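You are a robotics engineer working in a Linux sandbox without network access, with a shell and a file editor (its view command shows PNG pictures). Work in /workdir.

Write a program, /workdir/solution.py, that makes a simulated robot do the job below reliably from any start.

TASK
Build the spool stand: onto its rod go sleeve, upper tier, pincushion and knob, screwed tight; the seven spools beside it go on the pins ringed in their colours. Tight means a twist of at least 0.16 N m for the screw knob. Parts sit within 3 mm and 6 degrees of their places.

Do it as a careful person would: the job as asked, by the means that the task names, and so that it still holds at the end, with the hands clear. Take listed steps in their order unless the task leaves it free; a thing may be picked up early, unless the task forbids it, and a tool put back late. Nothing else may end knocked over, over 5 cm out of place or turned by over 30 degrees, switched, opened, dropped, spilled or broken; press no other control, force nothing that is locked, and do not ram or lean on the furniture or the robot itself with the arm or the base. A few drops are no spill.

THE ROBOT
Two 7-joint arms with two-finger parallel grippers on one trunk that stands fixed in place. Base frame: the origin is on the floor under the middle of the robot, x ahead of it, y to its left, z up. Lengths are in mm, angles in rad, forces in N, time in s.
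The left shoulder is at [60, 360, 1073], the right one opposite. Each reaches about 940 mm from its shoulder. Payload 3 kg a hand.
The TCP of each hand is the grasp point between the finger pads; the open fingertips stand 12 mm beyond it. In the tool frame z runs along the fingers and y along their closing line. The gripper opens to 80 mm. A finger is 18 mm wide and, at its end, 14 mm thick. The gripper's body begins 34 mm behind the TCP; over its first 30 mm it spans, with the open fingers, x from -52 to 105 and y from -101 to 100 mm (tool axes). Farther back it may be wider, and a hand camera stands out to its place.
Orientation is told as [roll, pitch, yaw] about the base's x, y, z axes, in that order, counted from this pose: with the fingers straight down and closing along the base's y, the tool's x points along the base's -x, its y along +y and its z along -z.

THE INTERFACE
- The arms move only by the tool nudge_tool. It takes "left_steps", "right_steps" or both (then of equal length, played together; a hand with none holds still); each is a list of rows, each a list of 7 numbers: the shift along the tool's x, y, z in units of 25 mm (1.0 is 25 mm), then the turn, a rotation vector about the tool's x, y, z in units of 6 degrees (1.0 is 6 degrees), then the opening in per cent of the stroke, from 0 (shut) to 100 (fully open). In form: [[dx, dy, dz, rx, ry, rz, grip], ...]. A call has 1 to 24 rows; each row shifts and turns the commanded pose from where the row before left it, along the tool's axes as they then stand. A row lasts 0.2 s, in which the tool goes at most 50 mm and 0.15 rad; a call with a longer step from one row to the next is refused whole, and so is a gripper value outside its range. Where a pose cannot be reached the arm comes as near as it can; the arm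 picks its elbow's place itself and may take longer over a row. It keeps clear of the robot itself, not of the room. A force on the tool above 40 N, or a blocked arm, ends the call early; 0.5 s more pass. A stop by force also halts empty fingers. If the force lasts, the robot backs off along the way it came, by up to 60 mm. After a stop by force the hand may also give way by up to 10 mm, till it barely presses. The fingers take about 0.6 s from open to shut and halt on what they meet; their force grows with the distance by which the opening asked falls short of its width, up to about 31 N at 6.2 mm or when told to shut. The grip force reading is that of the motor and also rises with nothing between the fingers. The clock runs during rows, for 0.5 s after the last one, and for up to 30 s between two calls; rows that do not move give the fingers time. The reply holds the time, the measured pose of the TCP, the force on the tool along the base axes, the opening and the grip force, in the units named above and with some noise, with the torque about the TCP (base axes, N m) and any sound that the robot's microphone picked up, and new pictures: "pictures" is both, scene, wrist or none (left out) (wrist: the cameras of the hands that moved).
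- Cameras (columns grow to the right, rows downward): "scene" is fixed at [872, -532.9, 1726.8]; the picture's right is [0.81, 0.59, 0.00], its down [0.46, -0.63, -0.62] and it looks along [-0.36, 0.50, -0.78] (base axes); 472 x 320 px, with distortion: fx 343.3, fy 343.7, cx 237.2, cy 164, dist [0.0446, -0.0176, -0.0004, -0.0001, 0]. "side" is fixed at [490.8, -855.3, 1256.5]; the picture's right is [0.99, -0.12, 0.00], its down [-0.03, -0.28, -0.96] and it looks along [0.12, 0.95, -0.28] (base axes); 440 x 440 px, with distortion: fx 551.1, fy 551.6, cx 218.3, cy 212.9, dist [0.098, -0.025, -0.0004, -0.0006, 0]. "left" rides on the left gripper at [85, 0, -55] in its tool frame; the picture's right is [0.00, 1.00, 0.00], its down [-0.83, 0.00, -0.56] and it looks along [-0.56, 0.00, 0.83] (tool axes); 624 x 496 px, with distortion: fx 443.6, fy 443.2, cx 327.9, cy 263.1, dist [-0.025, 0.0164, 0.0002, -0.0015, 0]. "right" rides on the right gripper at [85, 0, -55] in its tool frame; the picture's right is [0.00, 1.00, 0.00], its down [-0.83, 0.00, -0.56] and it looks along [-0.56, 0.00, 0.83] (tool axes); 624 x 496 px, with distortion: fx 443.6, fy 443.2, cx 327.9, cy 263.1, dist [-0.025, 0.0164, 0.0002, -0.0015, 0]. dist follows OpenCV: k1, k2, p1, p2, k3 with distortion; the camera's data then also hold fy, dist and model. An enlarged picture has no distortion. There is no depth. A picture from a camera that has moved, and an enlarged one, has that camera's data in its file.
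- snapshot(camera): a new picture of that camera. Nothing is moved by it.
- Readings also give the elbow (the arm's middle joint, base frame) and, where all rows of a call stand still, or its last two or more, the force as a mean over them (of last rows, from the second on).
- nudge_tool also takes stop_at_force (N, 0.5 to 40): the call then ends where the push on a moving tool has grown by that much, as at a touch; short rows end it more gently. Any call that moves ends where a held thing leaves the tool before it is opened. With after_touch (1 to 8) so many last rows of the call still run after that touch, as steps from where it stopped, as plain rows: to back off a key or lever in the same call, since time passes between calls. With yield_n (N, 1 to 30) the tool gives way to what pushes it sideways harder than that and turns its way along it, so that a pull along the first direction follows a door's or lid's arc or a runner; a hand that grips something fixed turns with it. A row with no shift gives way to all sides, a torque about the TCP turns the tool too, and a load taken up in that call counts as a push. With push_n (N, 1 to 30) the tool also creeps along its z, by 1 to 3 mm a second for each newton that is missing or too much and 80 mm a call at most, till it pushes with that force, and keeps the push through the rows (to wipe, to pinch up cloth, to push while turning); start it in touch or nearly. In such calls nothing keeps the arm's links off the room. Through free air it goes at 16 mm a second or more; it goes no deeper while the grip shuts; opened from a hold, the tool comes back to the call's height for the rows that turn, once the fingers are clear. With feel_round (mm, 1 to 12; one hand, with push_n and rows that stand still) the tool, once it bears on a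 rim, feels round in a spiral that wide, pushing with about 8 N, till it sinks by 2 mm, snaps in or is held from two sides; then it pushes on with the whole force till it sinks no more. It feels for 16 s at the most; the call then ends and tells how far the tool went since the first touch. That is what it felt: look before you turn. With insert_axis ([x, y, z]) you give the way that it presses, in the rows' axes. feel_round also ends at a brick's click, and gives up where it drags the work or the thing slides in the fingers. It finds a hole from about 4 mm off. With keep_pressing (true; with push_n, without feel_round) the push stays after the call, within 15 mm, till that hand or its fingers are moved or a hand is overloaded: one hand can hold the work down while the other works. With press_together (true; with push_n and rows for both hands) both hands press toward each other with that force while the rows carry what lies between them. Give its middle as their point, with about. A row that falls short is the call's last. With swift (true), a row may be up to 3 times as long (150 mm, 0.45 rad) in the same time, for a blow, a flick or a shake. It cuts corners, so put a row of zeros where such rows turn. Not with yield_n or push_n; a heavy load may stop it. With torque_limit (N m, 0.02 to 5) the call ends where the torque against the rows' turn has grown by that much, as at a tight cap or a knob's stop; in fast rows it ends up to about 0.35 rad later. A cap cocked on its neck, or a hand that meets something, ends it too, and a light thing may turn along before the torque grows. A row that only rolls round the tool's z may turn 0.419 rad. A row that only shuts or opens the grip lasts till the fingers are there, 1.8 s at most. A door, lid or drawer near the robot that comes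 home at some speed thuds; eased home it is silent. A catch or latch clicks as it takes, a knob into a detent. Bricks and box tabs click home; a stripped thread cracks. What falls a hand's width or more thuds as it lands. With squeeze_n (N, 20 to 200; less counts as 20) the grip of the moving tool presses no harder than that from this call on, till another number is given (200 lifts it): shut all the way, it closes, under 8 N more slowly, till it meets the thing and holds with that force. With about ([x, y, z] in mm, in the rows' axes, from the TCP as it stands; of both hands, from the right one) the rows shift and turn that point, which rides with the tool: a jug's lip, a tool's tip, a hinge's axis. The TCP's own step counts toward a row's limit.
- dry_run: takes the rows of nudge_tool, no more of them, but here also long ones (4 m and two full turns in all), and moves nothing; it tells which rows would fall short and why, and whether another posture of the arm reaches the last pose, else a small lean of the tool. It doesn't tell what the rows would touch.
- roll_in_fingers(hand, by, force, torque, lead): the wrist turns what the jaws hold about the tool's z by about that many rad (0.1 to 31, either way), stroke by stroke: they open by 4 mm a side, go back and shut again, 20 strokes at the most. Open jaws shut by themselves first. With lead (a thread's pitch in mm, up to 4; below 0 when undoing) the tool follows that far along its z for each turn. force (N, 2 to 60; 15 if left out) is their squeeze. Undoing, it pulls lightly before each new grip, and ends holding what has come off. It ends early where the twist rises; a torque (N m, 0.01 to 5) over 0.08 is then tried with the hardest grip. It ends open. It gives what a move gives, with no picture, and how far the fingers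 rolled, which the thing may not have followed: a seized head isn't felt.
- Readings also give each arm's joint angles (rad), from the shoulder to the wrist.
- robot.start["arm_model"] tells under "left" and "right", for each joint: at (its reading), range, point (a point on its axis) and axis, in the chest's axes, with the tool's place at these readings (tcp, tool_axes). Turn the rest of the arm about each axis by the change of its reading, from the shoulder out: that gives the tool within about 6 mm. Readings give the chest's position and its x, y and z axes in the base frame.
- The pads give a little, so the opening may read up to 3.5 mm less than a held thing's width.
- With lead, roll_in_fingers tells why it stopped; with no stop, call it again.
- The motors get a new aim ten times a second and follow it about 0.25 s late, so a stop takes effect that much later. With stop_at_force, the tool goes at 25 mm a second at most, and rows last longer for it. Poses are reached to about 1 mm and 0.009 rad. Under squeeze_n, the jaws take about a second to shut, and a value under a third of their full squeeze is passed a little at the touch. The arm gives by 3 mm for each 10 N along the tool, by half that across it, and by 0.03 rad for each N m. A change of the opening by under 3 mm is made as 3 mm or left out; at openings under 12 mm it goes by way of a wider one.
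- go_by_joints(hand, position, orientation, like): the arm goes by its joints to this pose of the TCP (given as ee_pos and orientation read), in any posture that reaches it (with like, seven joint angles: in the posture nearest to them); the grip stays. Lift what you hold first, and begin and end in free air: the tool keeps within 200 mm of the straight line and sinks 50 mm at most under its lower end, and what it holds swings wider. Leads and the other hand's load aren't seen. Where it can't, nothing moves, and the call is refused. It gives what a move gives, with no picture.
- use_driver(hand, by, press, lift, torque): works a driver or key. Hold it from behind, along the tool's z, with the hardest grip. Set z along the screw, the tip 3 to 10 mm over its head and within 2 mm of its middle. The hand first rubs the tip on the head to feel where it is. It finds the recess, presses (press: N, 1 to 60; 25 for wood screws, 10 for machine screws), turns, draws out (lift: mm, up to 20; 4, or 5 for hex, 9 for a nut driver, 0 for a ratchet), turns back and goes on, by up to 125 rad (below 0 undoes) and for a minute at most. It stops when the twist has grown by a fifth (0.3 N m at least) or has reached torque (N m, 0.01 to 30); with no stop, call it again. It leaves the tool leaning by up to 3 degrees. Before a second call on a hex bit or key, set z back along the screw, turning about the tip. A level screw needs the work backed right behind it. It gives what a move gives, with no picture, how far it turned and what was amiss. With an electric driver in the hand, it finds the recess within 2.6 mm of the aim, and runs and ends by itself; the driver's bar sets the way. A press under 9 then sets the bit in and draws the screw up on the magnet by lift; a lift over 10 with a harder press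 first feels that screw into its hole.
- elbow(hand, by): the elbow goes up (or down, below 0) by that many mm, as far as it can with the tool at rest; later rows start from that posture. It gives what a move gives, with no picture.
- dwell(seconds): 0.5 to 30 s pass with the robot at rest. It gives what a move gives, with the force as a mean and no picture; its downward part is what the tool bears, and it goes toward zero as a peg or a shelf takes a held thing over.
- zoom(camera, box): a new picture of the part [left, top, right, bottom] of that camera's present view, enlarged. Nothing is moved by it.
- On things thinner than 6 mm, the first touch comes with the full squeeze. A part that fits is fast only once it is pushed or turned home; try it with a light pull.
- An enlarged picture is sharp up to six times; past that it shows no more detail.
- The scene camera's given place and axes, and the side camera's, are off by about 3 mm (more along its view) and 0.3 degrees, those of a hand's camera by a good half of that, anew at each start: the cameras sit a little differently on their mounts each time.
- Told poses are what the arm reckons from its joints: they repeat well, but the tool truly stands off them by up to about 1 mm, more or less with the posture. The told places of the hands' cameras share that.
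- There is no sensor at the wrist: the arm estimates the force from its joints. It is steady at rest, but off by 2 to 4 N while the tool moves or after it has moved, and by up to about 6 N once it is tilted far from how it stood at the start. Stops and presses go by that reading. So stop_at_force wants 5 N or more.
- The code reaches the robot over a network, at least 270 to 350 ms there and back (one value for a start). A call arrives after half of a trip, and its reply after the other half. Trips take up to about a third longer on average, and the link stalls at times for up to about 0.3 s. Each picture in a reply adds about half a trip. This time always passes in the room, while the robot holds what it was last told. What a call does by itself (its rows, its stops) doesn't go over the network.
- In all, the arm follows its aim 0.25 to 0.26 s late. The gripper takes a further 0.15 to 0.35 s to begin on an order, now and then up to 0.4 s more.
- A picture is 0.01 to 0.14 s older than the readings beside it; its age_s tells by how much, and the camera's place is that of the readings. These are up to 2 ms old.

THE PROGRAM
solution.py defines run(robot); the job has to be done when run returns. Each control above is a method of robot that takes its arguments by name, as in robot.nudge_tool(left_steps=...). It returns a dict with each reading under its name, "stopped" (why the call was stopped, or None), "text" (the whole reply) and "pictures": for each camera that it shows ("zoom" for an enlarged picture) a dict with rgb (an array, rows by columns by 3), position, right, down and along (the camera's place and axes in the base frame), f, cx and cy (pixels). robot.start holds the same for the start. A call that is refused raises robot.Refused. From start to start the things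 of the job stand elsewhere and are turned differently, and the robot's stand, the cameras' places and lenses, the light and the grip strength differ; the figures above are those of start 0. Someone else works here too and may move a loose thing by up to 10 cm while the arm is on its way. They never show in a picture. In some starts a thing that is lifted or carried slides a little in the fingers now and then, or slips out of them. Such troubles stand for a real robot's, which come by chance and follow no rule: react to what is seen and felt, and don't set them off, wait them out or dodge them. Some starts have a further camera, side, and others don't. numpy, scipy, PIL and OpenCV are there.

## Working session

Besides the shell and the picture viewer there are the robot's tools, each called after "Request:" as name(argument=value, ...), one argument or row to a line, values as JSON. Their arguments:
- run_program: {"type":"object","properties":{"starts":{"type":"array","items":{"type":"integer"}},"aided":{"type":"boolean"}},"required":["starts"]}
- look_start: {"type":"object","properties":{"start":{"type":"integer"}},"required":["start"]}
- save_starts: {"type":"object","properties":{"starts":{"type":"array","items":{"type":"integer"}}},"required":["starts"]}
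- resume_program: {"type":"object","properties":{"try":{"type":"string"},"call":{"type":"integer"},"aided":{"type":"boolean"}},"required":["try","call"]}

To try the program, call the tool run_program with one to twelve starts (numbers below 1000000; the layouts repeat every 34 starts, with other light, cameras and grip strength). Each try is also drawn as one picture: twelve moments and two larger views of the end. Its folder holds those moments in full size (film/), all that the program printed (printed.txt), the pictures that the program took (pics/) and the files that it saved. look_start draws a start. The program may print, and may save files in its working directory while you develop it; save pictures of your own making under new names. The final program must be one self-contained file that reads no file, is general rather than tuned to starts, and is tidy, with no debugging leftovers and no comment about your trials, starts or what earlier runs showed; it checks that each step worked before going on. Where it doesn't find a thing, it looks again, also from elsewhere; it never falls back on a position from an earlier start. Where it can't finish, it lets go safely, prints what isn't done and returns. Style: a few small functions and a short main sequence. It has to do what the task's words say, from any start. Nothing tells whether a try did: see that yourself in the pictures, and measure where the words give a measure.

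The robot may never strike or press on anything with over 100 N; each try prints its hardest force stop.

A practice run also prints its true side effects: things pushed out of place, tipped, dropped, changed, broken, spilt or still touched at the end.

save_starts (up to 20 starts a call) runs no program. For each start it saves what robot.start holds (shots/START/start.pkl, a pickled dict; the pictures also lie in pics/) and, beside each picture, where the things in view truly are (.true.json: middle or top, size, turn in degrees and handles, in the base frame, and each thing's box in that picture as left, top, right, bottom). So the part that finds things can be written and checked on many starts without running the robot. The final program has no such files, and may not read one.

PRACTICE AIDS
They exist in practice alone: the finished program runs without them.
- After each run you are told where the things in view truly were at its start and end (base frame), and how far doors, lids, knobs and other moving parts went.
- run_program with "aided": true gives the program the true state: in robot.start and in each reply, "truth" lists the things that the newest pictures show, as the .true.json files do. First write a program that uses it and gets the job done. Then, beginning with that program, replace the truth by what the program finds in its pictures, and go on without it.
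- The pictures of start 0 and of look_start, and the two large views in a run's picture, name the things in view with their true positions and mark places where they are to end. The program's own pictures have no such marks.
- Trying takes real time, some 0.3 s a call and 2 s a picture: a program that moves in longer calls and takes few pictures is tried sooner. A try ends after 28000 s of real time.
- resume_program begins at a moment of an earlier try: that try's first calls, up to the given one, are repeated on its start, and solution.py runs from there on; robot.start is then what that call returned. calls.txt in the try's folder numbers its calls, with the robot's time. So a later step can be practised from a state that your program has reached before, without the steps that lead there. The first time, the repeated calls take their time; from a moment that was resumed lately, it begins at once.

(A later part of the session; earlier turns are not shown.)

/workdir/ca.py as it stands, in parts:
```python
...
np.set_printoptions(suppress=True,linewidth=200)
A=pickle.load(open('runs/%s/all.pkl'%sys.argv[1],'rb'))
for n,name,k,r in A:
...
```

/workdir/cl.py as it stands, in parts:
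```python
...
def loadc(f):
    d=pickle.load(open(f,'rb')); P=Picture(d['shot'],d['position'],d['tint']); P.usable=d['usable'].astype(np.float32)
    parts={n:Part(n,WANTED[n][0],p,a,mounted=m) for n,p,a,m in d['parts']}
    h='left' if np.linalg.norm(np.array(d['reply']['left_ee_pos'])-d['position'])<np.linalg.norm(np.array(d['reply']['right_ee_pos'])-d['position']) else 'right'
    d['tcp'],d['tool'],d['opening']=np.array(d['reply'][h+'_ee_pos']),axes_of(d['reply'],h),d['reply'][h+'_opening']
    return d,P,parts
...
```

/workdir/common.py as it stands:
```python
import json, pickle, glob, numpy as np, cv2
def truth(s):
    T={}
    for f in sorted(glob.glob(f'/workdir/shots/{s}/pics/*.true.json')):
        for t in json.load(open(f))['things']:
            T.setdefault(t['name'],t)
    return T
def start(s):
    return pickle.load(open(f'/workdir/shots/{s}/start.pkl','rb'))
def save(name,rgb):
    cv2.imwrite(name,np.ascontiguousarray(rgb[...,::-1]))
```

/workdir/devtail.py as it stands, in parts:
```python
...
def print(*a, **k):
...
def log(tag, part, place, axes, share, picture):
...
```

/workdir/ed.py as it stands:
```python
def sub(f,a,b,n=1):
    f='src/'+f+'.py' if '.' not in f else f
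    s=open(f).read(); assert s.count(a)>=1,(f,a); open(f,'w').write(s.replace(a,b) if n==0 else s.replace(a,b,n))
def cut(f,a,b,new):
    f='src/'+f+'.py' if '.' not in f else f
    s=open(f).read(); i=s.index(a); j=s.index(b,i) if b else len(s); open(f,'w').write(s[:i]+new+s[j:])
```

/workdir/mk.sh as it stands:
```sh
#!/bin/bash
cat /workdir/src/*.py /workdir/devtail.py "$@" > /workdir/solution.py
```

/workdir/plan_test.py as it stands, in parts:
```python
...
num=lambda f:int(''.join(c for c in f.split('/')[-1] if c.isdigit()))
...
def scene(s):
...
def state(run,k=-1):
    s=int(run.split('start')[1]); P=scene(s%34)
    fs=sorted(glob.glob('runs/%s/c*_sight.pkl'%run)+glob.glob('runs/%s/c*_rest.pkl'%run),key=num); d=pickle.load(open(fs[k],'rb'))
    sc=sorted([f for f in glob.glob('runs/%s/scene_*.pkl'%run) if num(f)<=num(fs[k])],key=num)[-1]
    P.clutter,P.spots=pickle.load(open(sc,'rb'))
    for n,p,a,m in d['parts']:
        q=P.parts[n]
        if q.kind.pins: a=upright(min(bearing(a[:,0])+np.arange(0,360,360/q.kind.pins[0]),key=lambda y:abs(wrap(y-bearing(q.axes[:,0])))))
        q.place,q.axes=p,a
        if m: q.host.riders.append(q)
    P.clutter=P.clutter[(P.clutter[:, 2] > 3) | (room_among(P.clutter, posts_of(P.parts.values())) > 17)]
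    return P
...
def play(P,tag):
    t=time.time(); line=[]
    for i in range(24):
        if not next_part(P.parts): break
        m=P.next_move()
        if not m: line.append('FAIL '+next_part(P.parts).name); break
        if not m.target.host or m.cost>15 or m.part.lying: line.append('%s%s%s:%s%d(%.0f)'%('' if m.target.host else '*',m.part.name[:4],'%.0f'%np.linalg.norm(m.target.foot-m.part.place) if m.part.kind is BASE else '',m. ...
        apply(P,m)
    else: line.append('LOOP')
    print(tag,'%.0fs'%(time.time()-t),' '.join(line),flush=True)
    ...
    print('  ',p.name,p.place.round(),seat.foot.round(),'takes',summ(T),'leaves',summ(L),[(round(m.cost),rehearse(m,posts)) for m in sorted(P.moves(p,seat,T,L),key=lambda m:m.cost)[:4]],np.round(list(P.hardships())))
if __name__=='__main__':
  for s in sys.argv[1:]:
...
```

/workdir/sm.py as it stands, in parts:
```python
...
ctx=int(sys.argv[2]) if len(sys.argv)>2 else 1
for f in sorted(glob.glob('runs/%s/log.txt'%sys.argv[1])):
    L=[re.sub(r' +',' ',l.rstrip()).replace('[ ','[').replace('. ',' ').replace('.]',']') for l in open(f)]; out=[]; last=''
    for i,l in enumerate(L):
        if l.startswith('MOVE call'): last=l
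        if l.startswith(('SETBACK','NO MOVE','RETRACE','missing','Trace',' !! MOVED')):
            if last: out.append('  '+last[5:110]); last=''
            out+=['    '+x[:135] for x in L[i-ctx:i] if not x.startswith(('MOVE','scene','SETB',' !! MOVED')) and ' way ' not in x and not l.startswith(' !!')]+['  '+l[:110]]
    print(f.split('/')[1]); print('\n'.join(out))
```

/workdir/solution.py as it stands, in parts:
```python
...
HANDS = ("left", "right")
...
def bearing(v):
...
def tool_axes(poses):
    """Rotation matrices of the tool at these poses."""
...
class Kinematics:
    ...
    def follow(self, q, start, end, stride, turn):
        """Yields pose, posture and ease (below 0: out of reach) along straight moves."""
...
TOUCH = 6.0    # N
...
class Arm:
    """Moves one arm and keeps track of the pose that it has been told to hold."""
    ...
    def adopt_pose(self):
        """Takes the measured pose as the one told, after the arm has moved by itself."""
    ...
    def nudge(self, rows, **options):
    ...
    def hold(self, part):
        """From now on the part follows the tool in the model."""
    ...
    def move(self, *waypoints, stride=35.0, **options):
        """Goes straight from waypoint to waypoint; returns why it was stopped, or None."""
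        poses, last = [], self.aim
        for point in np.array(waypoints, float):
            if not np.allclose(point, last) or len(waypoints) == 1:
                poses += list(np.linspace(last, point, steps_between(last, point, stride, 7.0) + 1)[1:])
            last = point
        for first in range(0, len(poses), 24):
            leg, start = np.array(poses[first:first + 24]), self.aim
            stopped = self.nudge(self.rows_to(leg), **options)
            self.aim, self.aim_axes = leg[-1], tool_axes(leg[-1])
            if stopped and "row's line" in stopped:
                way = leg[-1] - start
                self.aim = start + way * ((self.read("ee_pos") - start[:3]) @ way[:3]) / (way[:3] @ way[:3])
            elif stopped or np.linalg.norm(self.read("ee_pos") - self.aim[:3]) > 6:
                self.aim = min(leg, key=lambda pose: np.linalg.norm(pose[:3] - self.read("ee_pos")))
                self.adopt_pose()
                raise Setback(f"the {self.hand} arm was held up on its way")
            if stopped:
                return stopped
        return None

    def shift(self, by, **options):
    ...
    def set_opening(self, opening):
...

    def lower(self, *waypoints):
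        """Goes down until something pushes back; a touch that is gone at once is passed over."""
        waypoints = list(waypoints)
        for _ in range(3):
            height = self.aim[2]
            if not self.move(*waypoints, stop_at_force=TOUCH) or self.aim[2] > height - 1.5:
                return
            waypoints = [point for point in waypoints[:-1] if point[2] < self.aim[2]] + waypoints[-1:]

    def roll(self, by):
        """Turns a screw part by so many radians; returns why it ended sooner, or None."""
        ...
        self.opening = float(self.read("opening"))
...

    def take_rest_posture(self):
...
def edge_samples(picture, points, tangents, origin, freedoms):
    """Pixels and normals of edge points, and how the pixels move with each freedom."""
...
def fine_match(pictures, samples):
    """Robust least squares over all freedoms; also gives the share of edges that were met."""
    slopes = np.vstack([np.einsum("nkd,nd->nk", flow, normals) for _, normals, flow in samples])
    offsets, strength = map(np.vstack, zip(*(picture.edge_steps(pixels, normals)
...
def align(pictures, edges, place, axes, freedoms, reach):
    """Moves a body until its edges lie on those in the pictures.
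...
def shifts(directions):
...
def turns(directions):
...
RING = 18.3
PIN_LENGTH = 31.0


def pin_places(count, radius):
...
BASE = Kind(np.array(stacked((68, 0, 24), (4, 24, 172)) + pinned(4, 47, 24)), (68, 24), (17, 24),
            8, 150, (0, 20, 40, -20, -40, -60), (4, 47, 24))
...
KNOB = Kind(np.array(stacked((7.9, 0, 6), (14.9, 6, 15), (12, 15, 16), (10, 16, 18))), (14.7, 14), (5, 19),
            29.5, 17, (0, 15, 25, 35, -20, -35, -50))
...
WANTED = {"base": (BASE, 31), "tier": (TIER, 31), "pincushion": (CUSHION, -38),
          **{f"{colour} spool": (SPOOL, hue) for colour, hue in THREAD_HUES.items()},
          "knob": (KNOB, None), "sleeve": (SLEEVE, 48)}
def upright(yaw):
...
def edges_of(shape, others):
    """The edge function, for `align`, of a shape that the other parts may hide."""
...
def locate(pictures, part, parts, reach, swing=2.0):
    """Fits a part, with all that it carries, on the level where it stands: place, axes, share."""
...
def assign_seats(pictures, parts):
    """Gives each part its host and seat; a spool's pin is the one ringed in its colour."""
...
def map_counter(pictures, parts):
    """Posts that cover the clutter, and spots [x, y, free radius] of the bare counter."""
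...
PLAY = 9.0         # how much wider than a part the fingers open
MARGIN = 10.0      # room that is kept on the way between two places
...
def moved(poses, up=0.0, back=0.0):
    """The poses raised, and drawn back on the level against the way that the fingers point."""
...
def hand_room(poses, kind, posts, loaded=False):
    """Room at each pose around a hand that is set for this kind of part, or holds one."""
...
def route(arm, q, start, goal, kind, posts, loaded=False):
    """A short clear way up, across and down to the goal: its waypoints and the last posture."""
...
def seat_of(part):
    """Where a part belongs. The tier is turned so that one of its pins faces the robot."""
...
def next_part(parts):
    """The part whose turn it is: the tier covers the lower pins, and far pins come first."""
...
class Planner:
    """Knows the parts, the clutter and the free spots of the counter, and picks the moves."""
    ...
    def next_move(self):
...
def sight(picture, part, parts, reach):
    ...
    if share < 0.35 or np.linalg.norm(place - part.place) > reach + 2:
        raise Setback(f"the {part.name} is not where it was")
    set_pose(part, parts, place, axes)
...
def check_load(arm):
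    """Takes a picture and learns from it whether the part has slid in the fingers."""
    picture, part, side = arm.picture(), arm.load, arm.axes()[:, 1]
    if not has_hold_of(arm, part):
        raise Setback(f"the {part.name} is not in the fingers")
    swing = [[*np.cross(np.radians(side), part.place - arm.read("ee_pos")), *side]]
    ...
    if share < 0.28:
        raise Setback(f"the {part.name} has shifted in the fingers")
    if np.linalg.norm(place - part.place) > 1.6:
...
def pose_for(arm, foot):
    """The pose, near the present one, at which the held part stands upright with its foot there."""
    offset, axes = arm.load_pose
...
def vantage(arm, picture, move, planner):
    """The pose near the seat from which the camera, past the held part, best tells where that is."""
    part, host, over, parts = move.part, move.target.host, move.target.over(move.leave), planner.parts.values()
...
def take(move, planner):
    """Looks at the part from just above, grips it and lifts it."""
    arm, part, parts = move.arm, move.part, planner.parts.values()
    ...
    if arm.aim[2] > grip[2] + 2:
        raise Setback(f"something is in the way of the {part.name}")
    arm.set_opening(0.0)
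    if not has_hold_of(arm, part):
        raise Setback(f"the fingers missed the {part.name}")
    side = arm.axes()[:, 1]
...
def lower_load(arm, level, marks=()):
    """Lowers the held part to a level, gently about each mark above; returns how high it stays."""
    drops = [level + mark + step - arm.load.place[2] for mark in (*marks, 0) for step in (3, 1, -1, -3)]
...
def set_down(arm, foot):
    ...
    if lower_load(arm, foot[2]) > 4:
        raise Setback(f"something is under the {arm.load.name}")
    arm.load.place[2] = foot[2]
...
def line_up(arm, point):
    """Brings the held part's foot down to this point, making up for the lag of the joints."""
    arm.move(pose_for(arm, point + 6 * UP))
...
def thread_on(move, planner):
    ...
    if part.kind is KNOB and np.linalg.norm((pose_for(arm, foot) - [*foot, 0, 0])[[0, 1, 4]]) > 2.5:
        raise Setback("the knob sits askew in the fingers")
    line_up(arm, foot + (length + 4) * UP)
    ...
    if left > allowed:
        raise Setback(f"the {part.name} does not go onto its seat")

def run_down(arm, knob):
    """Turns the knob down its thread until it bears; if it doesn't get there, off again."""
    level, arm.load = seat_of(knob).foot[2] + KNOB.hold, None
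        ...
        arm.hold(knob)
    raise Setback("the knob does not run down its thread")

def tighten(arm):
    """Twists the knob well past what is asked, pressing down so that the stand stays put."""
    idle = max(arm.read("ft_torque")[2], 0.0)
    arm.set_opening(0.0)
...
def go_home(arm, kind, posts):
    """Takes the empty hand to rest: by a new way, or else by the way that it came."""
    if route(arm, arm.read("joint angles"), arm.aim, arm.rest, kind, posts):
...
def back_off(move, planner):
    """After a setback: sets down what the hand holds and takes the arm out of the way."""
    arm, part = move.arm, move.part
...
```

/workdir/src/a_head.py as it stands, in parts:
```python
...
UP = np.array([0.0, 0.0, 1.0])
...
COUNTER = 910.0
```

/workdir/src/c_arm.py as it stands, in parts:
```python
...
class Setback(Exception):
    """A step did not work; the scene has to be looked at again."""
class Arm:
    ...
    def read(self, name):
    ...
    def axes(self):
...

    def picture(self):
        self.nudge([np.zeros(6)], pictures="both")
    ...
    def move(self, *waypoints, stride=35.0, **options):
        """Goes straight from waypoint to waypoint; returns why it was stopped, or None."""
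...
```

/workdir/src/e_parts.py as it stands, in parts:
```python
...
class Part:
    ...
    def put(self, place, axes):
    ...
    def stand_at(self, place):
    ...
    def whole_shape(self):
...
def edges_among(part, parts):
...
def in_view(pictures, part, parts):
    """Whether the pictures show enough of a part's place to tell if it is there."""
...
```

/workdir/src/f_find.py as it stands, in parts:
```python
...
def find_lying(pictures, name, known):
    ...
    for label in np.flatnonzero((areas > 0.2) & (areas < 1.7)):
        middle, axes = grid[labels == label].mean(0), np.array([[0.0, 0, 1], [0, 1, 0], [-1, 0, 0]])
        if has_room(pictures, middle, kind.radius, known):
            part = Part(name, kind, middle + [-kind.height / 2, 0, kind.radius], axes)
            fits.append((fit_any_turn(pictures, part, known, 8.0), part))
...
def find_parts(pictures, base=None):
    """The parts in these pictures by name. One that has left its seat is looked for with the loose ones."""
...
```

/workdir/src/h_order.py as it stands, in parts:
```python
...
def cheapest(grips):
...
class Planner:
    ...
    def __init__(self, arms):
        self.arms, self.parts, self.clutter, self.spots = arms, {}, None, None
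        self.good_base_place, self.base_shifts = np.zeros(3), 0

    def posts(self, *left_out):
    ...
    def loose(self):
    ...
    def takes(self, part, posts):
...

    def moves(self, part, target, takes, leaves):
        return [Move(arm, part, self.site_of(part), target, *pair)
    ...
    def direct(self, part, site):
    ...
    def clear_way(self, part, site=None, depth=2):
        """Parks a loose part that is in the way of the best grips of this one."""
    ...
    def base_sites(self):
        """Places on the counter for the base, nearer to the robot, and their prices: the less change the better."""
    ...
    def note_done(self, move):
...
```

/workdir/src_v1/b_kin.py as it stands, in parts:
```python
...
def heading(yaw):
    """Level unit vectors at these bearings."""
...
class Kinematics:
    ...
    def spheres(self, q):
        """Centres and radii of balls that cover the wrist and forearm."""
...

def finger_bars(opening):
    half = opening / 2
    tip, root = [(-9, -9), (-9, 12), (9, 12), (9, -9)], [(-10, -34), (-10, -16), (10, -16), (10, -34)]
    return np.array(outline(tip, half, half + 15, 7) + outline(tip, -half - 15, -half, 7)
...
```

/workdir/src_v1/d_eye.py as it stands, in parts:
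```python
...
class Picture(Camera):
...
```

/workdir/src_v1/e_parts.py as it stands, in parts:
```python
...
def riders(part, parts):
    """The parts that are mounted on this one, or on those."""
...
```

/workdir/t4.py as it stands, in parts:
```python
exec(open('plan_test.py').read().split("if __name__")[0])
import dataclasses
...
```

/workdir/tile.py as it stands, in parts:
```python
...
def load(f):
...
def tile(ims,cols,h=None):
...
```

View /workdir/v/a.png

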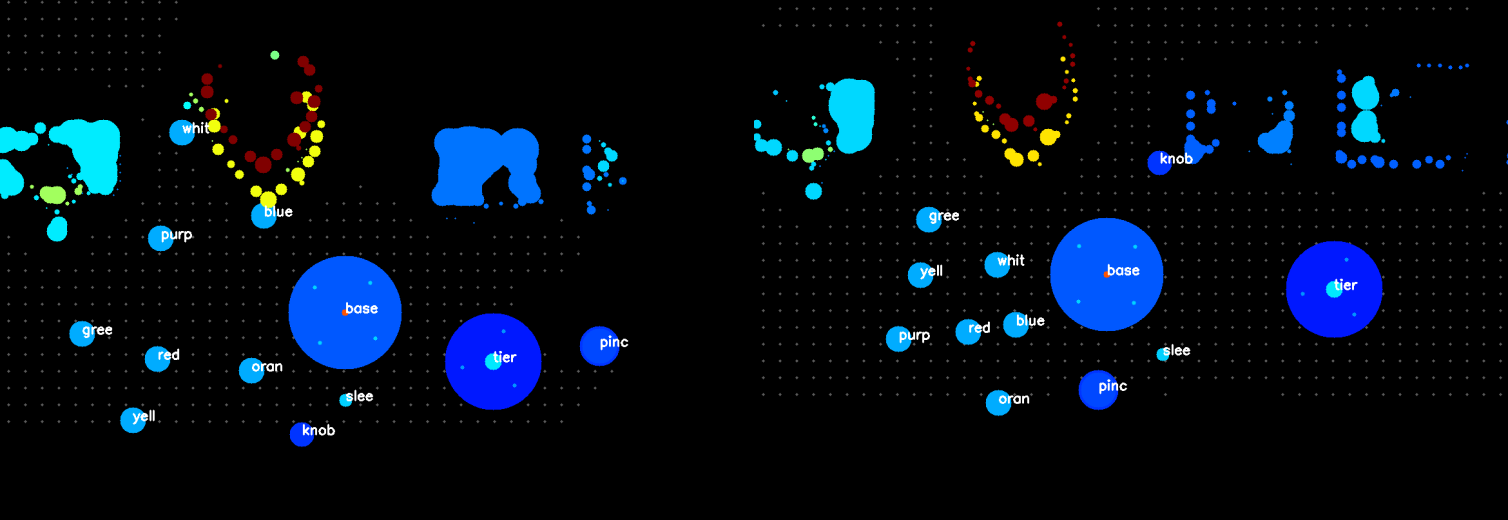

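```bash
cd /workdir; python3 - <<'E'
from ed import *
sub('h_order',"    def moves(self",'''    def trim_clutter(self):
        """The map errs on the safe side; beside a part that can't be taken otherwise, that margin is given up."""
        mapped, trims = self.clutter, np.zeros(len(self.clutter))
        for part in self.loose():
            near = np.linalg.norm(mapped[:, :2] - part.place[:2], axis=1) < 150
            for trim in (0, 4, 8, 12, 0):
                self.clutter = mapped - np.outer(np.maximum(trims, trim * near), [0, 0, 1, 1])
                if cheapest(self.takes(part, self.posts(*self.loose()))) < 20:
                    break
            trims = np.maximum(trims, trim * near)

    def moves(self''')
sub('plan_test.py',"    t=time.time(); line=[]\n","    t=time.time(); line=[]; c=P.clutter; P.trim_clutter(); line.append('trim%d'%(c-P.clutter).max())\n")
sub('c_arm',"    def picture(self):",'''    def cylinders(self):
        """Upright cylinders that cover the arm and its hand."""
        q = self.read("joint angles")[None]
        (centres,), radii = self.kin.spheres(q)
        hand = self.read("ee_pos") + HAND_BALLS[:, :3] @ self.axes().T
        centres = np.vstack([centres, hand, np.linspace(self.kin.shoulder, self.read("elbow"), 4)])
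        radii = np.concatenate([radii, HAND_BALLS[:, 3], np.full(4, 75)])
        return np.column_stack([centres[:, :2], radii, centres[:, 2] - radii, centres[:, 2] + radii])

    def picture(self):''')
sub('b_kin',"\n\ndef finger_bars",'''HAND_BALLS = np.array([[0, y, z, 40] for y in (-70, 0, 70) for z in (-65, -115)]
                      + [[0, -25, -12, 25], [0, 25, -12, 25], [90, 0, -65, 22], [55, 0, -75, 18]])


def finger_bars''')
E
cat > src/hw_watch.py <<'E'


# ---------------------------------------------------------------- noticing what has been moved

def silhouette(camera, shape, place=np.zeros(3), axes=np.eye(3)):
    """The pixels that a shape covers, and those right beside them."""
    mask = np.zeros(camera.usable.shape, np.uint8)
    for x, y, radius, bottom, top in shape:
        rim = [x, y, 0] + radius * heading(np.arange(0.0, 360.0, 30.0))
        pixels = camera.pixels(place + np.vstack([rim + bottom * UP, rim + top * UP]) @ axes.T)
        cv2.fillConvexPoly(mask, cv2.convexHull(pixels.round().astype(np.int32)), 1)
    return cv2.dilate(mask, np.ones((5, 5))) > 0


def silhouette_of(camera, part):
    return silhouette(camera, part.whole_shape(), part.place, part.axes)


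def likeness(a, b):
    """Correlation of two lists of colours; the light and shade on them count for little."""
    a, b = (np.sqrt(colours) - np.sqrt(colours).mean(0) for colours in (a, b))
    return (a * b).sum() / np.sqrt((a * a).sum() * (b * b).sum() + 1e-6)


class Watch:
    """Compares the fixed camera's pictures, thing by thing, with one taken before the move."""

    def __init__(self, robot, planner):
        self.robot, self.planner = robot, planner
        self.before, self.open_before, self.alarms = None, None, 0

    def view(self, shot):
        picture = Picture(shot, np.array(shot["position"]))
        return picture, ~silhouette(picture, np.vstack([arm.cylinders() for arm in self.planner.arms]))

    def snapshot(self):
        return self.robot.snapshot(camera="scene")["pictures"]["scene"]

    def remember(self, shot):
        self.before, self.open_before = self.view(shot)

    def expect_to_move(self, part):
        self.open_before &= ~silhouette_of(self.before, part)

    def things(self, camera):
        clutter = np.insert(self.planner.clutter[self.planner.clutter[:, 2] > 3], 3, COUNTER, axis=1)
        labels, count = ndimage.label(silhouette(camera, clutter))
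        yield from (("clutter", labels == label) for label in range(1, count + 1) if (labels == label).sum() > 600)
        yield from ((part.name, silhouette_of(camera, part)) for part in self.planner.parts.values() if not part.mounted)

    def likenesses(self, shot, busy):
        now, open_now = self.view(shot)
        open_now &= self.open_before & (now.usable > 0) & ~(silhouette_of(now, busy) if busy else np.False_)
        for name, outline_px in self.things(now):
            pixels = outline_px & open_now
            if pixels.sum() > min(0.7 * outline_px.sum(), 700):
                yield name, likeness(self.before.rgb[pixels], now.rgb[pixels])

    def check(self, shot, busy=None):
        """Raises a setback if something other than the busy part has changed, but not thrice in one move."""
        if self.before and self.alarms < 2:
            for name, like in self.likenesses(shot, busy):
                if like < 0.5:
                    self.before, self.alarms = None, self.alarms + 1
                    raise Setback(f"the {name} seems to have been moved")
E
cat > t14.py <<'E'
exec(open('plan_test.py').read().split("if __name__")[0])
low=[];allv=[]
for run in sorted(glob.glob(sys.argv[1])):
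    s=int(run.split('start')[1]); P=scene(s%34); W=Watch(None,P); A={n:r for n,name,k,r in pickle.load(open(run+'/all.pkl','rb'))}
    fs=sorted(glob.glob(run+'/c*.pkl'),key=num); scs=sorted(glob.glob(run+'/scene_*.pkl'),key=num); busy=None; last=None; ref=None
    moves={int(l.split()[2]):' '.join(l.split()[3:5]).replace(' seat','').replace(' PARK','') for l in open(run+'/log.txt') if l.startswith('MOVE call')}
    for f in fs:
        n=num(f); d=pickle.load(open(f,'rb')); sc=[g for g in scs if num(g)<=n][-1]
        if sc!=last: P.clutter=pickle.load(open(sc,'rb'))[0]; W.before=None; last=sc
        for p in P.parts.values(): p.riders=[]
        for nm,p,a,m in d['parts']:
            q=P.parts[nm]; q.place,q.axes=p,a
            if m: q.host.riders.append(q)
        r=A[n] if 'left_ee_pos' in A[n] else A[n-1]
        for a in P.arms: a.reply=r
        if W.before is not None:
            t=time.time(); L=list(W.likenesses(d['scene'],busy)); allv+=[v for _,v in L]
            for nm,v in L:
                if v<0.72: print(f[9:],nm,'%.2f'%v,'busy',busy.name,len(L))
        if 'rest' in f:
            W.remember(d['scene']); busy=P.parts.get(moves.get(n-1))
            if busy: W.expect_to_move(busy)
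print(len(allv),np.percentile(allv,[0.1,1,5,50]).round(2),time.time()-t)
E
export OMP_NUM_THREADS=1; (python3 plan_test.py 017_start21 29 10 0 1 2 3 4 5 6 7 8 > o1.txt 2>&1 &  python3 t14.py 'runs/017_*' > o2.txt 2>&1; wait); cat o1.txt; tail -50 o2.txt
```

```text
017_start21 7s trim4 blue:L-65(16)
29 71s trim8 *pinc:L0(1) *blue:L0(6) *base43:L20(1) *knob:R35(18)
10 10s trim8
0 15s trim0 *purp:L20(2) *knob:L-20(22)
1 13s trim0 *slee:R30(14)
2 10s trim8 whit:L40(17) purp:L10(17)
3 9s trim0
4 12s trim0 *knob:R0(6)
5 52s trim0 *slee:R0(9) *base43:R20(1)
6 14s trim0 *whit:R-35(16)
7 11s trim0
8 10s trim0
start21/c055_sight.pkl base 0.23 busy sleeve 12
start21/c071_rest.pkl base 0.38 busy sleeve 13
start21/c153_sight.pkl purple spool 0.71 busy white spool 10
start21/c158_load.pkl purple spool 0.72 busy white spool 10
start21/c176_sight.pkl purple spool 0.59 busy yellow spool 9
start21/c181_load.pkl purple spool 0.61 busy yellow spool 9
start21/c203_sight.pkl purple spool 0.58 busy red spool 9
start21/c208_load.pkl purple spool 0.60 busy red spool 9
start27/c659_sight.pkl base 0.71 busy knob 3
start28/c035_sight.pkl base -0.06 busy knob 13
start28/c246_sight.pkl base 0.69 busy tier 9
start28/c260_load.pkl base 0.67 busy orange spool 9
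start28/c260_sight.pkl base 0.67 busy orange spool 9
start28/c268_sight.pkl base 0.63 busy orange spool 9
start5/c052_sight.pkl sleeve 0.68 busy base 10
4975 [0.6  0.84 0.93 1.  ] 0.022587060928344727
```

```bash
cd /workdir; cat > src/i_work.py <<'E'


# ---------------------------------------------------------------- handling a part

TIGHT = 0.16    # N m


def has_hold_of(arm, part):
    return abs(arm.read("opening") - part.kind.width) < 3


def let_go(arm, kind):
    arm.load = None
    arm.set_opening(kind.width + PLAY)


def pose_for(arm, foot):
    """The pose, near the present one, at which the held part stands upright with its foot there."""
    offset, axes = arm.load_pose
    pose = arm.aim.copy()
    pose[4] += np.degrees(np.arcsin(tool_axes(pose) @ axes[:, 2] @ heading(pose[3])))
    pose[:3] = foot - tool_axes(pose) @ offset
    return pose


def line_up(arm, point):
    """Brings the held part's foot down to this point, making up for the lag of the joints."""
    arm.move(pose_for(arm, point + 6 * UP))
    for height in (3, 1, 0):
        arm.shift((point + height * UP - arm.load.place) * [0.7, 0.7, 1])


def lower_load(arm, level, marks=()):
    """Lowers the held part to a level, gently about each mark above; returns how high it stays."""
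    drops = [level + mark + step - arm.load.place[2] for mark in (*marks, 0) for step in (3, 1, -1, -3)]
    arm.lower(*(moved(arm.aim, drop) for drop in drops if drop < 0 or drop == drops[-1]))
    return arm.load.place[2] - level


def set_down(arm, foot):
    arm.move(pose_for(arm, np.array([*foot[:2], arm.load.place[2]])))
    if lower_load(arm, foot[2]) > 4:
        raise Setback(f"something is under the {arm.load.name}")
    arm.load.stand_at(np.array([*arm.load.place[:2], foot[2]]))


def vantage(arm, picture, move, planner):
    """The pose near the seat from which the camera, past the held part, best tells where that is."""
    part, host, over = move.part, move.target.host, move.target.over(move.leave)
    ways = np.array(list(product((0, -50, 50, -100, 100), (0, -70, 70), (0, 25, -40)))) @ upright(over[3]).T
    poses = over + ways @ np.eye(3, 5)
    poses = poses[hand_room(poses, part.kind, planner.posts(part), True) > MARGIN]
    if len(poses):
        *_, (_, _, ease) = arm.kin.follow(np.tile(arm.rest_posture, (len(poses), 1)), arm.rest, poses, 90, 22)
        poses = poses[ease > 0.15]
    mount = arm.axes().T @ (picture.position - arm.read("ee_pos"))
    camera, turn, (offset, axes) = copy(picture), tool_axes(over), arm.load_pose
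    camera.axes = picture.axes @ arm.axes() @ turn.T
    others = [other for other in planner.parts.values() if other is not part]
    freedoms = np.array(shifts(np.eye(3)[:2]) + turns([UP]))

    def doubt(pose):
        camera.position = pose[:3] + turn @ mount
        held = replace(part, place=pose[:3] + turn @ offset, axes=turn @ axes)
        edges = edges_among(host, [held, *others])(camera, host.place, host.axes)
        _, normals, flow = edge_samples(camera, *edges, move.target.foot, freedoms)
        slopes = np.einsum("nkd,nd->nk", flow, normals)
        spread = np.sqrt(np.trace(np.linalg.inv(slopes.T @ slopes + np.eye(3))[:2, :2]))
        return 30 * spread + np.linalg.norm(pose - over) / 100
    return min([over, *poses], key=doubt)


def cut_at(poses, level):
    """A falling line of poses in two: down to this level, and on from there."""
    heights = poses[:, 2]
    return [*poses[heights > level], [np.interp(-level, -heights, column) for column in poses.T]], poses[heights < level]


def run_down(arm, knob):
    """Turns the knob down its thread until it bears; if it doesn't get there, off again."""
    level, hold, arm.load = seat_of(knob).foot[2], arm.aim[2] - knob.place[2], None
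    if any(arm.roll(20) for _ in range(4)) and arm.aim[2] - hold < level + 4:
        arm.move([*arm.aim[:2], level + KNOB.hold, arm.aim[3] + 45, 0])
        knob.place[2] = level
        return
    for _ in range(4):
        if arm.roll(-20) or has_hold_of(arm, knob):
            break
    if has_hold_of(arm, knob):
        knob.place, arm.opening = arm.aim[:3] - hold * UP, 0.0
        arm.hold(knob)
    raise Setback("the knob does not run down its thread")


def tighten(arm):
    """Twists the knob till it twice resists with about double the twist asked; the push steadies the stand."""
    idle, resisted = max(arm.read("ft_torque")[2], 0.0), 0
    arm.set_opening(0.0)
    arm.nudge([np.zeros(6)] * 6, push_n=9, keep_pressing=True)
    for _ in range(16):
        stopped = arm.nudge([[0, 0, 0, 0, 0, 0.3]] * 2, push_n=9, keep_pressing=True, torque_limit=2 * TIGHT)
        resisted += bool(stopped) or arm.read("ft_torque")[2] - idle > 2 * TIGHT
        if resisted == 2:
            break
    let_go(arm, KNOB)
    arm.adopt_pose()
    return resisted > 0


class Errand:
    """Carries out one move and checks each step of it."""

    def __init__(self, move, planner, watch):
        self.move, self.planner, self.watch = move, planner, watch
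        self.arm, self.part = move.arm, move.part

    def way_to(self, goal):
        arm = self.arm
        posts = self.planner.posts(self.part) if arm.load else self.planner.posts()
        return route(arm, arm.read("joint angles"), arm.aim, goal, self.part.kind, posts, bool(arm.load))

    def travel(self, goal):
        """Goes up and across, sees that nothing has moved, and feels its way down."""
        arm, way = self.arm, self.way_to(goal)
        if not way:
            raise Setback(f"there is no clear way for the {arm.hand} arm")
        high, low = cut_at(way[0][2:], ROD_TOP + 50)
        for leg in (way[0][:1], way[0][1:3], high):
            if not np.allclose(leg[-1], arm.aim):
                arm.move(*leg, stride=22.0 if arm.load else 35.0)
                arm.trail += list(leg)
        if not np.allclose(goal, arm.aim):
            self.watch.check(self.watch.snapshot(), self.part)
        for pose in low:
            if not np.allclose(pose, arm.aim) and not arm.lower(pose, force=TOUCH + 2):
                raise Setback(f"something is in the way of the {arm.hand} arm")
            arm.trail.append(pose)

    def look(self):
        picture = self.arm.picture()
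        self.watch.check(self.arm.reply["pictures"]["scene"], self.part)
        return picture

    def sight(self, picture, part, reach):
        """Corrects a part's place by this picture, if it is in view; it has to be near where it was."""
        parts = self.planner.parts.values()
        if in_view([picture], part, parts):
            place, axes, share = locate([picture], part, parts, reach)
            if share < 0.3 or np.linalg.norm(place - part.place) > reach + 2:
                raise Setback(f"the {part.name} is not where it was")
            part.put(place, axes)

    def check_load(self):
        """Takes a picture and learns from it whether the part has slid in the fingers."""
        arm, part, picture = self.arm, self.part, self.look()
        if not has_hold_of(arm, part):
            raise Setback(f"the {part.name} is not in the fingers")
        side = arm.axes()[:, 1]
        swing = [[*np.cross(np.radians(side), part.place - arm.read("ee_pos")), *side]]
        freedoms = shifts([np.cross(side, UP), UP]) + swing + shifts([side]) + turns([UP] * bool(part.kind.pins))
        near, far = (align([picture], edges_of(part.kind.shape, []), part.place, part.axes, freedoms, reach)
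                     for reach in ([0.1], [6, 8, 10]))
        place, axes, share = far if far[2] > near[2] + 0.08 else near
        if share < 0.28:
            raise Setback(f"the {part.name} has shifted in the fingers")
        if np.linalg.norm(place - part.place) > 1.6:
            part.put(place, axes)
            arm.hold(part)
        return picture

    def grip(self, pose):
        """Shuts the fingers, which draws the part in between them."""
        arm, part = self.arm, self.part
        arm.set_opening(0.0)
        if not has_hold_of(arm, part):
            raise Setback(f"the fingers missed the {part.name}")
        side = arm.axes()[:, 1]
        axes = upright(pose[3] + 180 * (pose[4] > 0)) @ ON_ITS_SIDE if part.lying else part.axes
        middle = part.middle + side * (side @ (arm.read("ee_pos") - part.middle))
        part.put(middle - axes[:, 2] * part.kind.height / 2, axes)
        arm.hold(part)

    def take(self):
        """Looks at the part from just above, grips it and lifts it."""
        arm, part, source, planned = self.arm, self.part, self.move.source, self.part.middle
        arm.opening = part.kind.width + PLAY
        self.travel(source.over(self.move.take))
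        self.sight(self.look(), part, 7.0)
        pose = self.move.take + (part.middle - planned) @ np.eye(3, 5)
        aside = moved(pose, source.rise / 3, source.back)
        arm.move(source.over(pose))
        if source.back and not arm.lower(aside) or not arm.lower(pose):
            raise Setback(f"something is in the way of the {part.name}")
        self.grip(pose)
        lift = [self.move.target.over(pose)] if part.kind is BASE else [moved(pose, 4), aside, source.over(pose)]
        arm.move(*lift, stride=15.0)

    def aim_at_seat(self):
        """Brings the part over its seat by way of a good look at both."""
        over = self.move.target.over(self.move.leave)
        lookout = vantage(self.arm, self.check_load(), self.move, self.planner)
        self.travel(lookout)
        self.sight(self.check_load(), self.part.host, 7.0)
        if np.linalg.norm(lookout - over) > 1:
            self.travel(over)
            self.check_load()

    def thread_on(self):
        """Lowers the part onto its pin or the rod, feeling for the bore if it catches."""
        arm, part, foot = self.arm, self.part, seat_of(self.part).foot
        length, allowed = self.move.target.rise - MARGIN - 2, 9.5 if part.kind is KNOB else 2.5
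        if part.kind is KNOB and np.linalg.norm((pose_for(arm, foot) - [*foot, 0, 0])[[0, 1, 4]]) > 2.5:
            raise Setback("the knob sits askew in the fingers")
        line_up(arm, foot + (length + 4) * UP)
        if lower_load(arm, foot[2], [length]) > allowed:
            arm.nudge([np.zeros(6)] * 2, push_n=8, feel_round=4, insert_axis=(-arm.axes()[2]).tolist())
            arm.adopt_pose()
            if lower_load(arm, foot[2]) > allowed:
                raise Setback(f"the {part.name} does not go onto its seat")

    def screw_tight(self):
        for _ in range(2):
            run_down(self.arm, self.part)
            if tighten(self.arm):
                self.planner.knob_tight = True
                return

    def mount(self):
        self.aim_at_seat()
        self.thread_on()
        if self.part.kind is KNOB:
            self.screw_tight()
        self.part.mount()

    def park(self):
        self.travel(self.move.target.over(self.move.leave))
        if self.part.kind is not BASE:
            self.check_load()
        set_down(self.arm, self.move.target.foot)

    def leave(self):
        """Lets go, rises and sees that the part has stayed where it was put."""
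        arm, part, pose = self.arm, self.part, self.move.leave
        let_go(arm, part.kind)
        arm.move([*arm.aim[:2], pose[2] + np.clip(self.move.target.rise, 35, 55), arm.aim[3], pose[4]], stride=20.0)
        picture = self.look()
        if part.mounted:
            self.sight(picture, part.host, 4.0)
        self.sight(picture, part, 4.0)

    def go_home(self):
        """Takes the empty hand to rest: by a new way, or else by the way that it came."""
        if self.way_to(self.arm.rest):
            self.travel(self.arm.rest)
        else:
            self.arm.move(*self.arm.trail[::-1], self.arm.rest)
        self.arm.take_rest_posture()

    def carry_out(self):
        self.take()
        self.mount() if self.move.target.host else self.park()
        self.leave()
        self.go_home()

    def is_at_target(self):
        return np.linalg.norm((self.arm.aim - self.move.leave)[:2]) < 15

    def put_back(self):
        arm, move = self.arm, self.move
        if self.is_at_target():
            arm.move([*arm.aim[:2], max(arm.aim[2], move.leave[2] + move.target.rise), *arm.aim[3:]], stride=15.0)
        self.travel(move.source.over(move.take))
        if move.source.back:
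            arm.lower(moved(move.take, move.source.rise / 3, move.source.back))
            arm.lower(moved(move.take, 6))
        arm.lower(move.take) if self.part.lying else set_down(arm, move.source.foot)

    def back_off(self):
        """After a setback: sets down what the hand holds and takes the arm out of the way."""
        arm, part = self.arm, self.part
        self.watch.forget()
        arm.nudge([np.zeros(6)] * 2)
        if arm.load and has_hold_of(arm, part):
            try:
                self.put_back()
            except Setback:
                with suppress(Setback):
                    lower_load(arm, COUNTER)
        elif self.move.target.host and self.is_at_target() and not part.mounted:
            part.mount()    # it may have dropped onto its seat; the next survey tells
        elif arm.load:
            part.stand_at(np.array([*part.place[:2], COUNTER]))
        let_go(arm, part.kind)
        self.go_home()
E
cat > src/j_main.py <<'E'


# ---------------------------------------------------------------- the job

def survey(arms, middle, stagger):
    """Pictures of the counter from a zigzag of stations, each hand on its own side."""
    pictures, last = [], 5 + stagger
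    for arm, side in zip(arms, (1, -1)):
        arm.opening = 80.0
        for k in range(last, -last - 1, -1):
            direction = middle + 7.5 * k * side
            if (direction > 0) == (side > 0):
                radius, tilt = (560, -50) if (k + stagger) % 2 else (680, -56)
                arm.move([*radius * heading(direction)[:2], 1270, direction - 180 * side, tilt], stride=45.0)
                pictures.append(arm.picture())
        arm.move(arm.rest, stride=45.0)
        arm.take_rest_posture()
    return pictures


def look_around(planner, middle, attempt):
    """Finds the parts and maps the counter; where a part is missed, more stations are added."""
    pictures = []
    for stagger in (attempt % 2, 1 - attempt % 2):
        pictures += survey(planner.arms, middle, stagger)
        planner.parts = find_parts(pictures, planner.parts.get("base"))
        if len(planner.parts) == len(WANTED):
            assign_seats(pictures, planner.parts)
            planner.clutter, planner.spots = map_counter(pictures, list(planner.parts.values()))
            return planner.trim_clutter()
    raise Setback("not found: " + ", ".join(name for name in WANTED if name not in planner.parts))


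def run_errand(move, planner, watch):
    errand = Errand(move, planner, watch)
    watch.expect_to_move(move.part)
    try:
        errand.carry_out()
    except Setback:
        for _ in range(3):
            with suppress(Setback):
                errand.back_off()
                break
        raise
    planner.note_done(move)
    watch.alarms = 0


def build(planner, watch):
    """Makes move after move until the stand is complete."""
    watch.renew()
    for _ in range(25):
        if not (part := next_part(planner.parts)):
            return
        if not (move := planner.next_move()):
            raise Setback(f"there is no way to mount the {part.name}")
        run_errand(move, planner, watch)
        watch.renew(move.part)
    raise Setback("the moves lead nowhere")


def report(planner):
    undone = [f"the {name} is not mounted" for name in WANTED
              if name != "base" and not (name in planner.parts and planner.parts[name].mounted)]
    undone += ["the knob is not known to be tight"] * (not planner.knob_tight)
    print("Not done: " + "; ".join(undone) if undone else "The stand is built and its knob is tight.")


def run(robot):
    arms = [Arm(robot, hand) for hand in HANDS]
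    middle, planner = bearing(sum(arm.aim[:3] for arm in arms)), Planner(arms)
    watch = Watch(robot, planner)
    for arm in arms:
        arm.move([*arm.aim[:2], max(arm.aim[2], 1230), 0, 0], arm.rest)
        arm.take_rest_posture()
    for attempt in range(10):
        try:
            watch.forget()
            watch.renew()
            look_around(planner, middle, attempt)
            build(planner, watch)
            break
        except Setback as why:
            print(f"Setback: {why}")
            if any(arm.trail for arm in arms):
                break
    report(planner)
E
python3 - <<'E'
from ed import *
f='hw_watch'
cut(f,"    def remember(","    def expect_to_move",'''    def forget(self):
        self.before = None

    def renew(self, busy=None):
        """Checks a new picture and keeps it as the one to compare with."""
        shot = self.snapshot()
        self.check(shot, busy)
        self.before, self.open_before = self.view(shot)

''')
sub(f,"self.before, self.alarms = None, self.alarms + 1","self.alarms += 1")
sub('h_order',"self.good_base_place, self.base_shifts = np.zeros(3), 0","self.good_base_place, self.base_shifts, self.knob_tight = np.zeros(3), 0, False")
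sub('f_find',"np.array([[0.0, 0, 1], [0, 1, 0], [-1, 0, 0]])","ON_ITS_SIDE")
sub('f_find','''        middle, axes = grid[labels == label].mean(0), ON_ITS_SIDE
''','''        middle = grid[labels == label].mean(0)
''')
sub('f_find',"kind.radius], axes)","kind.radius], ON_ITS_SIDE)")
sub('e_parts',"PIN_LENGTH = 31.0\n","PIN_LENGTH = 31.0\nON_ITS_SIDE = np.array([[0.0, 0.0, 1.0], [0.0, 1.0, 0.0], [-1.0, 0.0, 0.0]])\n")
cut('c_arm',"    def lower(","    def roll(",'''    def lower(self, *waypoints, force=TOUCH):
        """Goes down until something pushes back, passing over a touch that is gone at once; True if it got there."""
        waypoints = list(waypoints)
        for _ in range(4):
            start = self.aim
            if not self.move(*waypoints, stop_at_force=force) or np.linalg.norm(self.aim - start) < 1.5:
                break
            waypoints = [point for point in waypoints[:-1] if point[2] < self.aim[2]] + waypoints[-1:]
        return np.linalg.norm(self.aim - waypoints[-1]) < 2

''')
sub('c_arm','raise Setback(f"the {self.hand} arm was held up on its way")','raise Setback(stopped or f"the {self.hand} arm was held up on its way")')
E
cat > devtail.py <<'E'


import pickle as _pk, traceback as _tb, time as _time
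_S = dict(truth={}, n=0, t=0, planner=None, now={})
def _short(n): return {'spool stand base':'base','upper tier':'tier','brass sleeve':'sleeve','screw knob':'knob'}.get(n,n.replace('cotton ',''))
_F = open('log.txt', 'w'); _print = print; _ALL = []
def _P(*a, **k): _print(*a, file=_F, flush=True)
def print(*a, **k):
    _P(*a)
    s = ' '.join(map(str, a))
    if s.startswith(('Setback', 'END', 'Not done', 'The stand', 'Trace')) or 'line ' in s[:200] and 'File' in s: _print(s[-400:] if 'File' in s else s[:110])
class _Spy:
    def __init__(s, robot): s._r = robot; s.start = robot.start; s.Refused = robot.Refused
    def __getattr__(s, name):
        def call(**k):
            r = getattr(s._r, name)(**k); _S['n'] += 1; _S['t'] = r.get('time_s', _S['t']); _S['reply'] = r
            T = r.get('truth'); _ALL.append((_S['n'], name, k, {a: b for a, b in r.items() if a not in ('pictures', 'text', 'truth')}))
            if T and r.get('pictures'):
                _S['now'] = {}
                for t in T:
                    n = _short(t['name']); old = _S['truth'].get(n); _S['truth'][n] = _S['now'][n] = t
                    if old and n not in ('press stud','dog biscuit','thread reel') and sum(_short(u['name']) == n for u in T) == 1 and _S.get('part') not in ('knob', 'base') and n != _S.get('part') and 'foot_top_z' in t and (np.linalg.norm(np.array(old['centre']) - t['centre']) > 2.5 or abs(t['tilt']-old['tilt']) > 3):
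                        print('   !! MOVED', n, old['centre'], '->', t['centre'], 'tilt', t['tilt'], 'call', _S['n'])
            if r.get('stopped') and "row's line" not in r['stopped']: print('   !! stopped', _S['n'], r['stopped'][:150])
            for line in r.get('text', '').split('\n'):
                if any(w in line for w in ('sound', 'heard', 'thud', 'crack', 'click')): print('   !! text', _S['n'], line[:200])
            return r
        return call
def _parts(): return [(p.name, p.place.copy(), p.axes.copy(), p.mounted) for p in _S['planner'].parts.values()]
def _tint(p): return np.median(p.lens['rgb'].reshape(-1,3)/(p.rgb.reshape(-1,3)+1e-3),0)
def _log(tag, part, before, picture):
    t = _S['now'].get(part.name); fit = _S.get('fit', (0, 0, -1))
    _P('  %3d %5.0fs %-5s %-12s at %s d %s tilt %.1f share %.2f %s' % (_S['n'], _S['t'], tag, part.name, part.place.round(1), (part.place - before).round(1), np.degrees(np.arccos(min(part.axes[2, 2], 1))), fit[2], 'err %s truetilt %s' % (np.round(part.middle - t['centre'], 1), t['tilt']) if t and picture else ''))
    if picture: _pk.dump(dict(tag=tag, name=part.name, place=part.place, axes=part.axes, share=fit[2], position=picture.position, shot=picture.lens, usable=picture.usable > 0, tint=_tint(picture), parts=_parts(), reply={k: v for k, v in _S['reply'].items() if k != 'pictures'}, scene=_S['reply']['pictures'].get('scene')), open('c%03d_%s.pkl' % (_S['n'], tag), 'wb'))
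def _wrap(owner, name):
    def deco(f):
        old = owner[name] if isinstance(owner, dict) else getattr(owner, name)
        new = lambda *a, **k: f(old, *a, **k)
        owner.__setitem__(name, new) if isinstance(owner, dict) else setattr(owner, name, new)
    return deco
_G = globals()
@_wrap(_G, 'align')
def _(old, *a): r = old(*a); _S['fit'] = r; return r
@_wrap(Errand, 'look')
def _(old, s): _S['pic'] = None; _S['pic'] = old(s); return _S['pic']
@_wrap(Errand, 'sight')
def _(old, s, picture, part, reach):
    before = part.place.copy(); _S['fit'] = (0, 0, -1)
    try: old(s, picture, part, reach)
    finally: _log('sight', part, before, picture)
@_wrap(Errand, 'check_load')
def _(old, s):
    before = s.part.place.copy()
    try: return old(s)
    finally: _log('load', s.part, before, _S['pic'])
@_wrap(_G, 'lower_load')
def _(old, arm, level, marks=()):
    r = old(arm, level, marks); _P('  %3d %5.0fs lowered left %.1f' % (_S['n'], _S['t'], r)); return r
@_wrap(_G, 'tighten')
def _(old, arm):
    i = len(_ALL); r = old(arm); h = arm.hand
    _P('  TWIST', r, ' '.join('%.0f:%.2f%s' % (np.degrees(x[h+'_orientation'][2]), x[h+'_ft_torque'][2], 'S' if x['stopped'] else '') for _, _, _, x in _ALL[i:])); return r
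@_wrap(Errand, 'way_to')
def _(old, s, goal):
    r = old(s, goal); _P('  %3d way to %s %s' % (_S['n'], goal.round(), 'level %.0f' % r[0][1, 2] if r else 'NONE')); return r
@_wrap(Watch, 'likenesses')
def _(old, s, shot, busy):
    L = list(old(s, shot, busy))
    if any(v < 0.62 for _, v in L): _P('   !! watch', _S['n'], [(n, round(float(v), 2)) for n, v in L if v < 0.62]); _pk.dump((s.before.lens, shot), open('w%03d.pkl' % _S['n'], 'wb'))
    return L
@_wrap(_G, 'find_parts')
def _(old, pictures, base):
    _pk.dump([(p.lens, p.position, p.usable > 0, _tint(p)) for p in pictures], open('views_%d.pkl' % _S['n'], 'wb'))
    r = old(pictures, base); _P('scene', _S['n'], len(r), ' '.join('%s%s %s' % (n[:4], '^' * p.mounted + '_' * bool(p.lying), p.place[:2].round()) for n, p in r.items())); return r
@_wrap(Planner, 'trim_clutter')
def _(old, s):
    _S['planner'] = s; c = s.clutter; _pk.dump((c, s.spots), open('scene_%d.pkl' % _S['n'], 'wb')); old(s); _P('trim', (c - s.clutter).max())
@_wrap(Planner, 'next_move')
def _(old, s):
    _pk.dump(dict(parts=_parts()), open('c%03d_rest.pkl' % _S['n'], 'wb')); m = old(s)
    if m:
        _S['part'] = m.part.name
        _P('MOVE call %d %s %s %s take %s leave %s cost %.0f' % (_S['n'], m.part.name, 'seat' if m.target.host else 'PARK', m.arm.hand, m.take.round(), m.leave.round(), m.cost))
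    return m
_run = run
def run(robot):
    np.set_printoptions(suppress=True)
    try: _run(_Spy(robot))
    except Exception: print(_tb.format_exc()[-900:])
    _pk.dump(_ALL, open('all.pkl', 'wb'))
    print('END calls', _S['n'], 'time', _S['t'], 'cpu %.0f' % _time.process_time())
E
sed -i "s/('SETBACK','NO MOVE','RETRACE','missing','Trace',' !! MOVED')/('Setback','Not done','Trace',' !! MOVED',' TWIST',' !! watch')/; s/'SETB'/'Setb',' TWIST'/; s/l\[:110\]\]/l[:260 if 'TWIST' in l else 110]]/; s/not l.startswith(' !!')/not l.startswith((' !!',' TWIST'))/" sm.py; ./mk.sh; python3 -m pyflakes solution.py 2>/dev/null | head; python3 -c "
import solution"
```

```text
(no output)
```

```bash
cd /workdir; python3 - <<'E'
from common import truth
for s in (11,12,13,15): print(s,truth(s)['spool stand base']['centre'])
k={s:truth(s)['spool stand base']['centre'][:2] for s in (11,12,13)}
open('devdrop.py','w').write('''
_K = %r
def _layout():
    c = _S.setdefault('c0', _S['truth']['base']['centre'][:2])
    return next((s for s, k in _K.items() if np.allclose(c, k, atol=1.5)), None)
_DROP = {11: ['sleeve', 'white spool'], 13: ['blue spool', 'sleeve', 'purple spool']}
@_wrap(Errand, 'take')
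def _(old, s):
    old(s); todo = _DROP.get(_layout(), [])
    if s.part.name in todo:
        todo.remove(s.part.name); a = s.arm; p = a.aim.copy(); print('Setback dev drop', s.part.name)
        a.move(p + [0, 0, 0, 0, -35 * np.sign(p[4] + 1)]); a.set_opening(60); a.move(p)
@_wrap(Planner, 'settle_base')
def _(old, s):
    if _layout() == 12 and not s.base_shifts:
        b = s.parts['base']
        for site, price in s.base_sites():
            if 40 <= price < 60 and site.turn and (m := s.direct(b, site) or s.clear_way(b, site)): print('Setback dev shift'); return m
    return old(s)
''' % k)
E
./mk.sh devdrop.py; python3 -c "import solution"
```

```text
11 [672.0, -46.0, 996.0]
12 [644.0, 28.0, 996.0]
13 [712.0, -193.0, 996.0]
15 [638.0, -146.0, 996.0]
```

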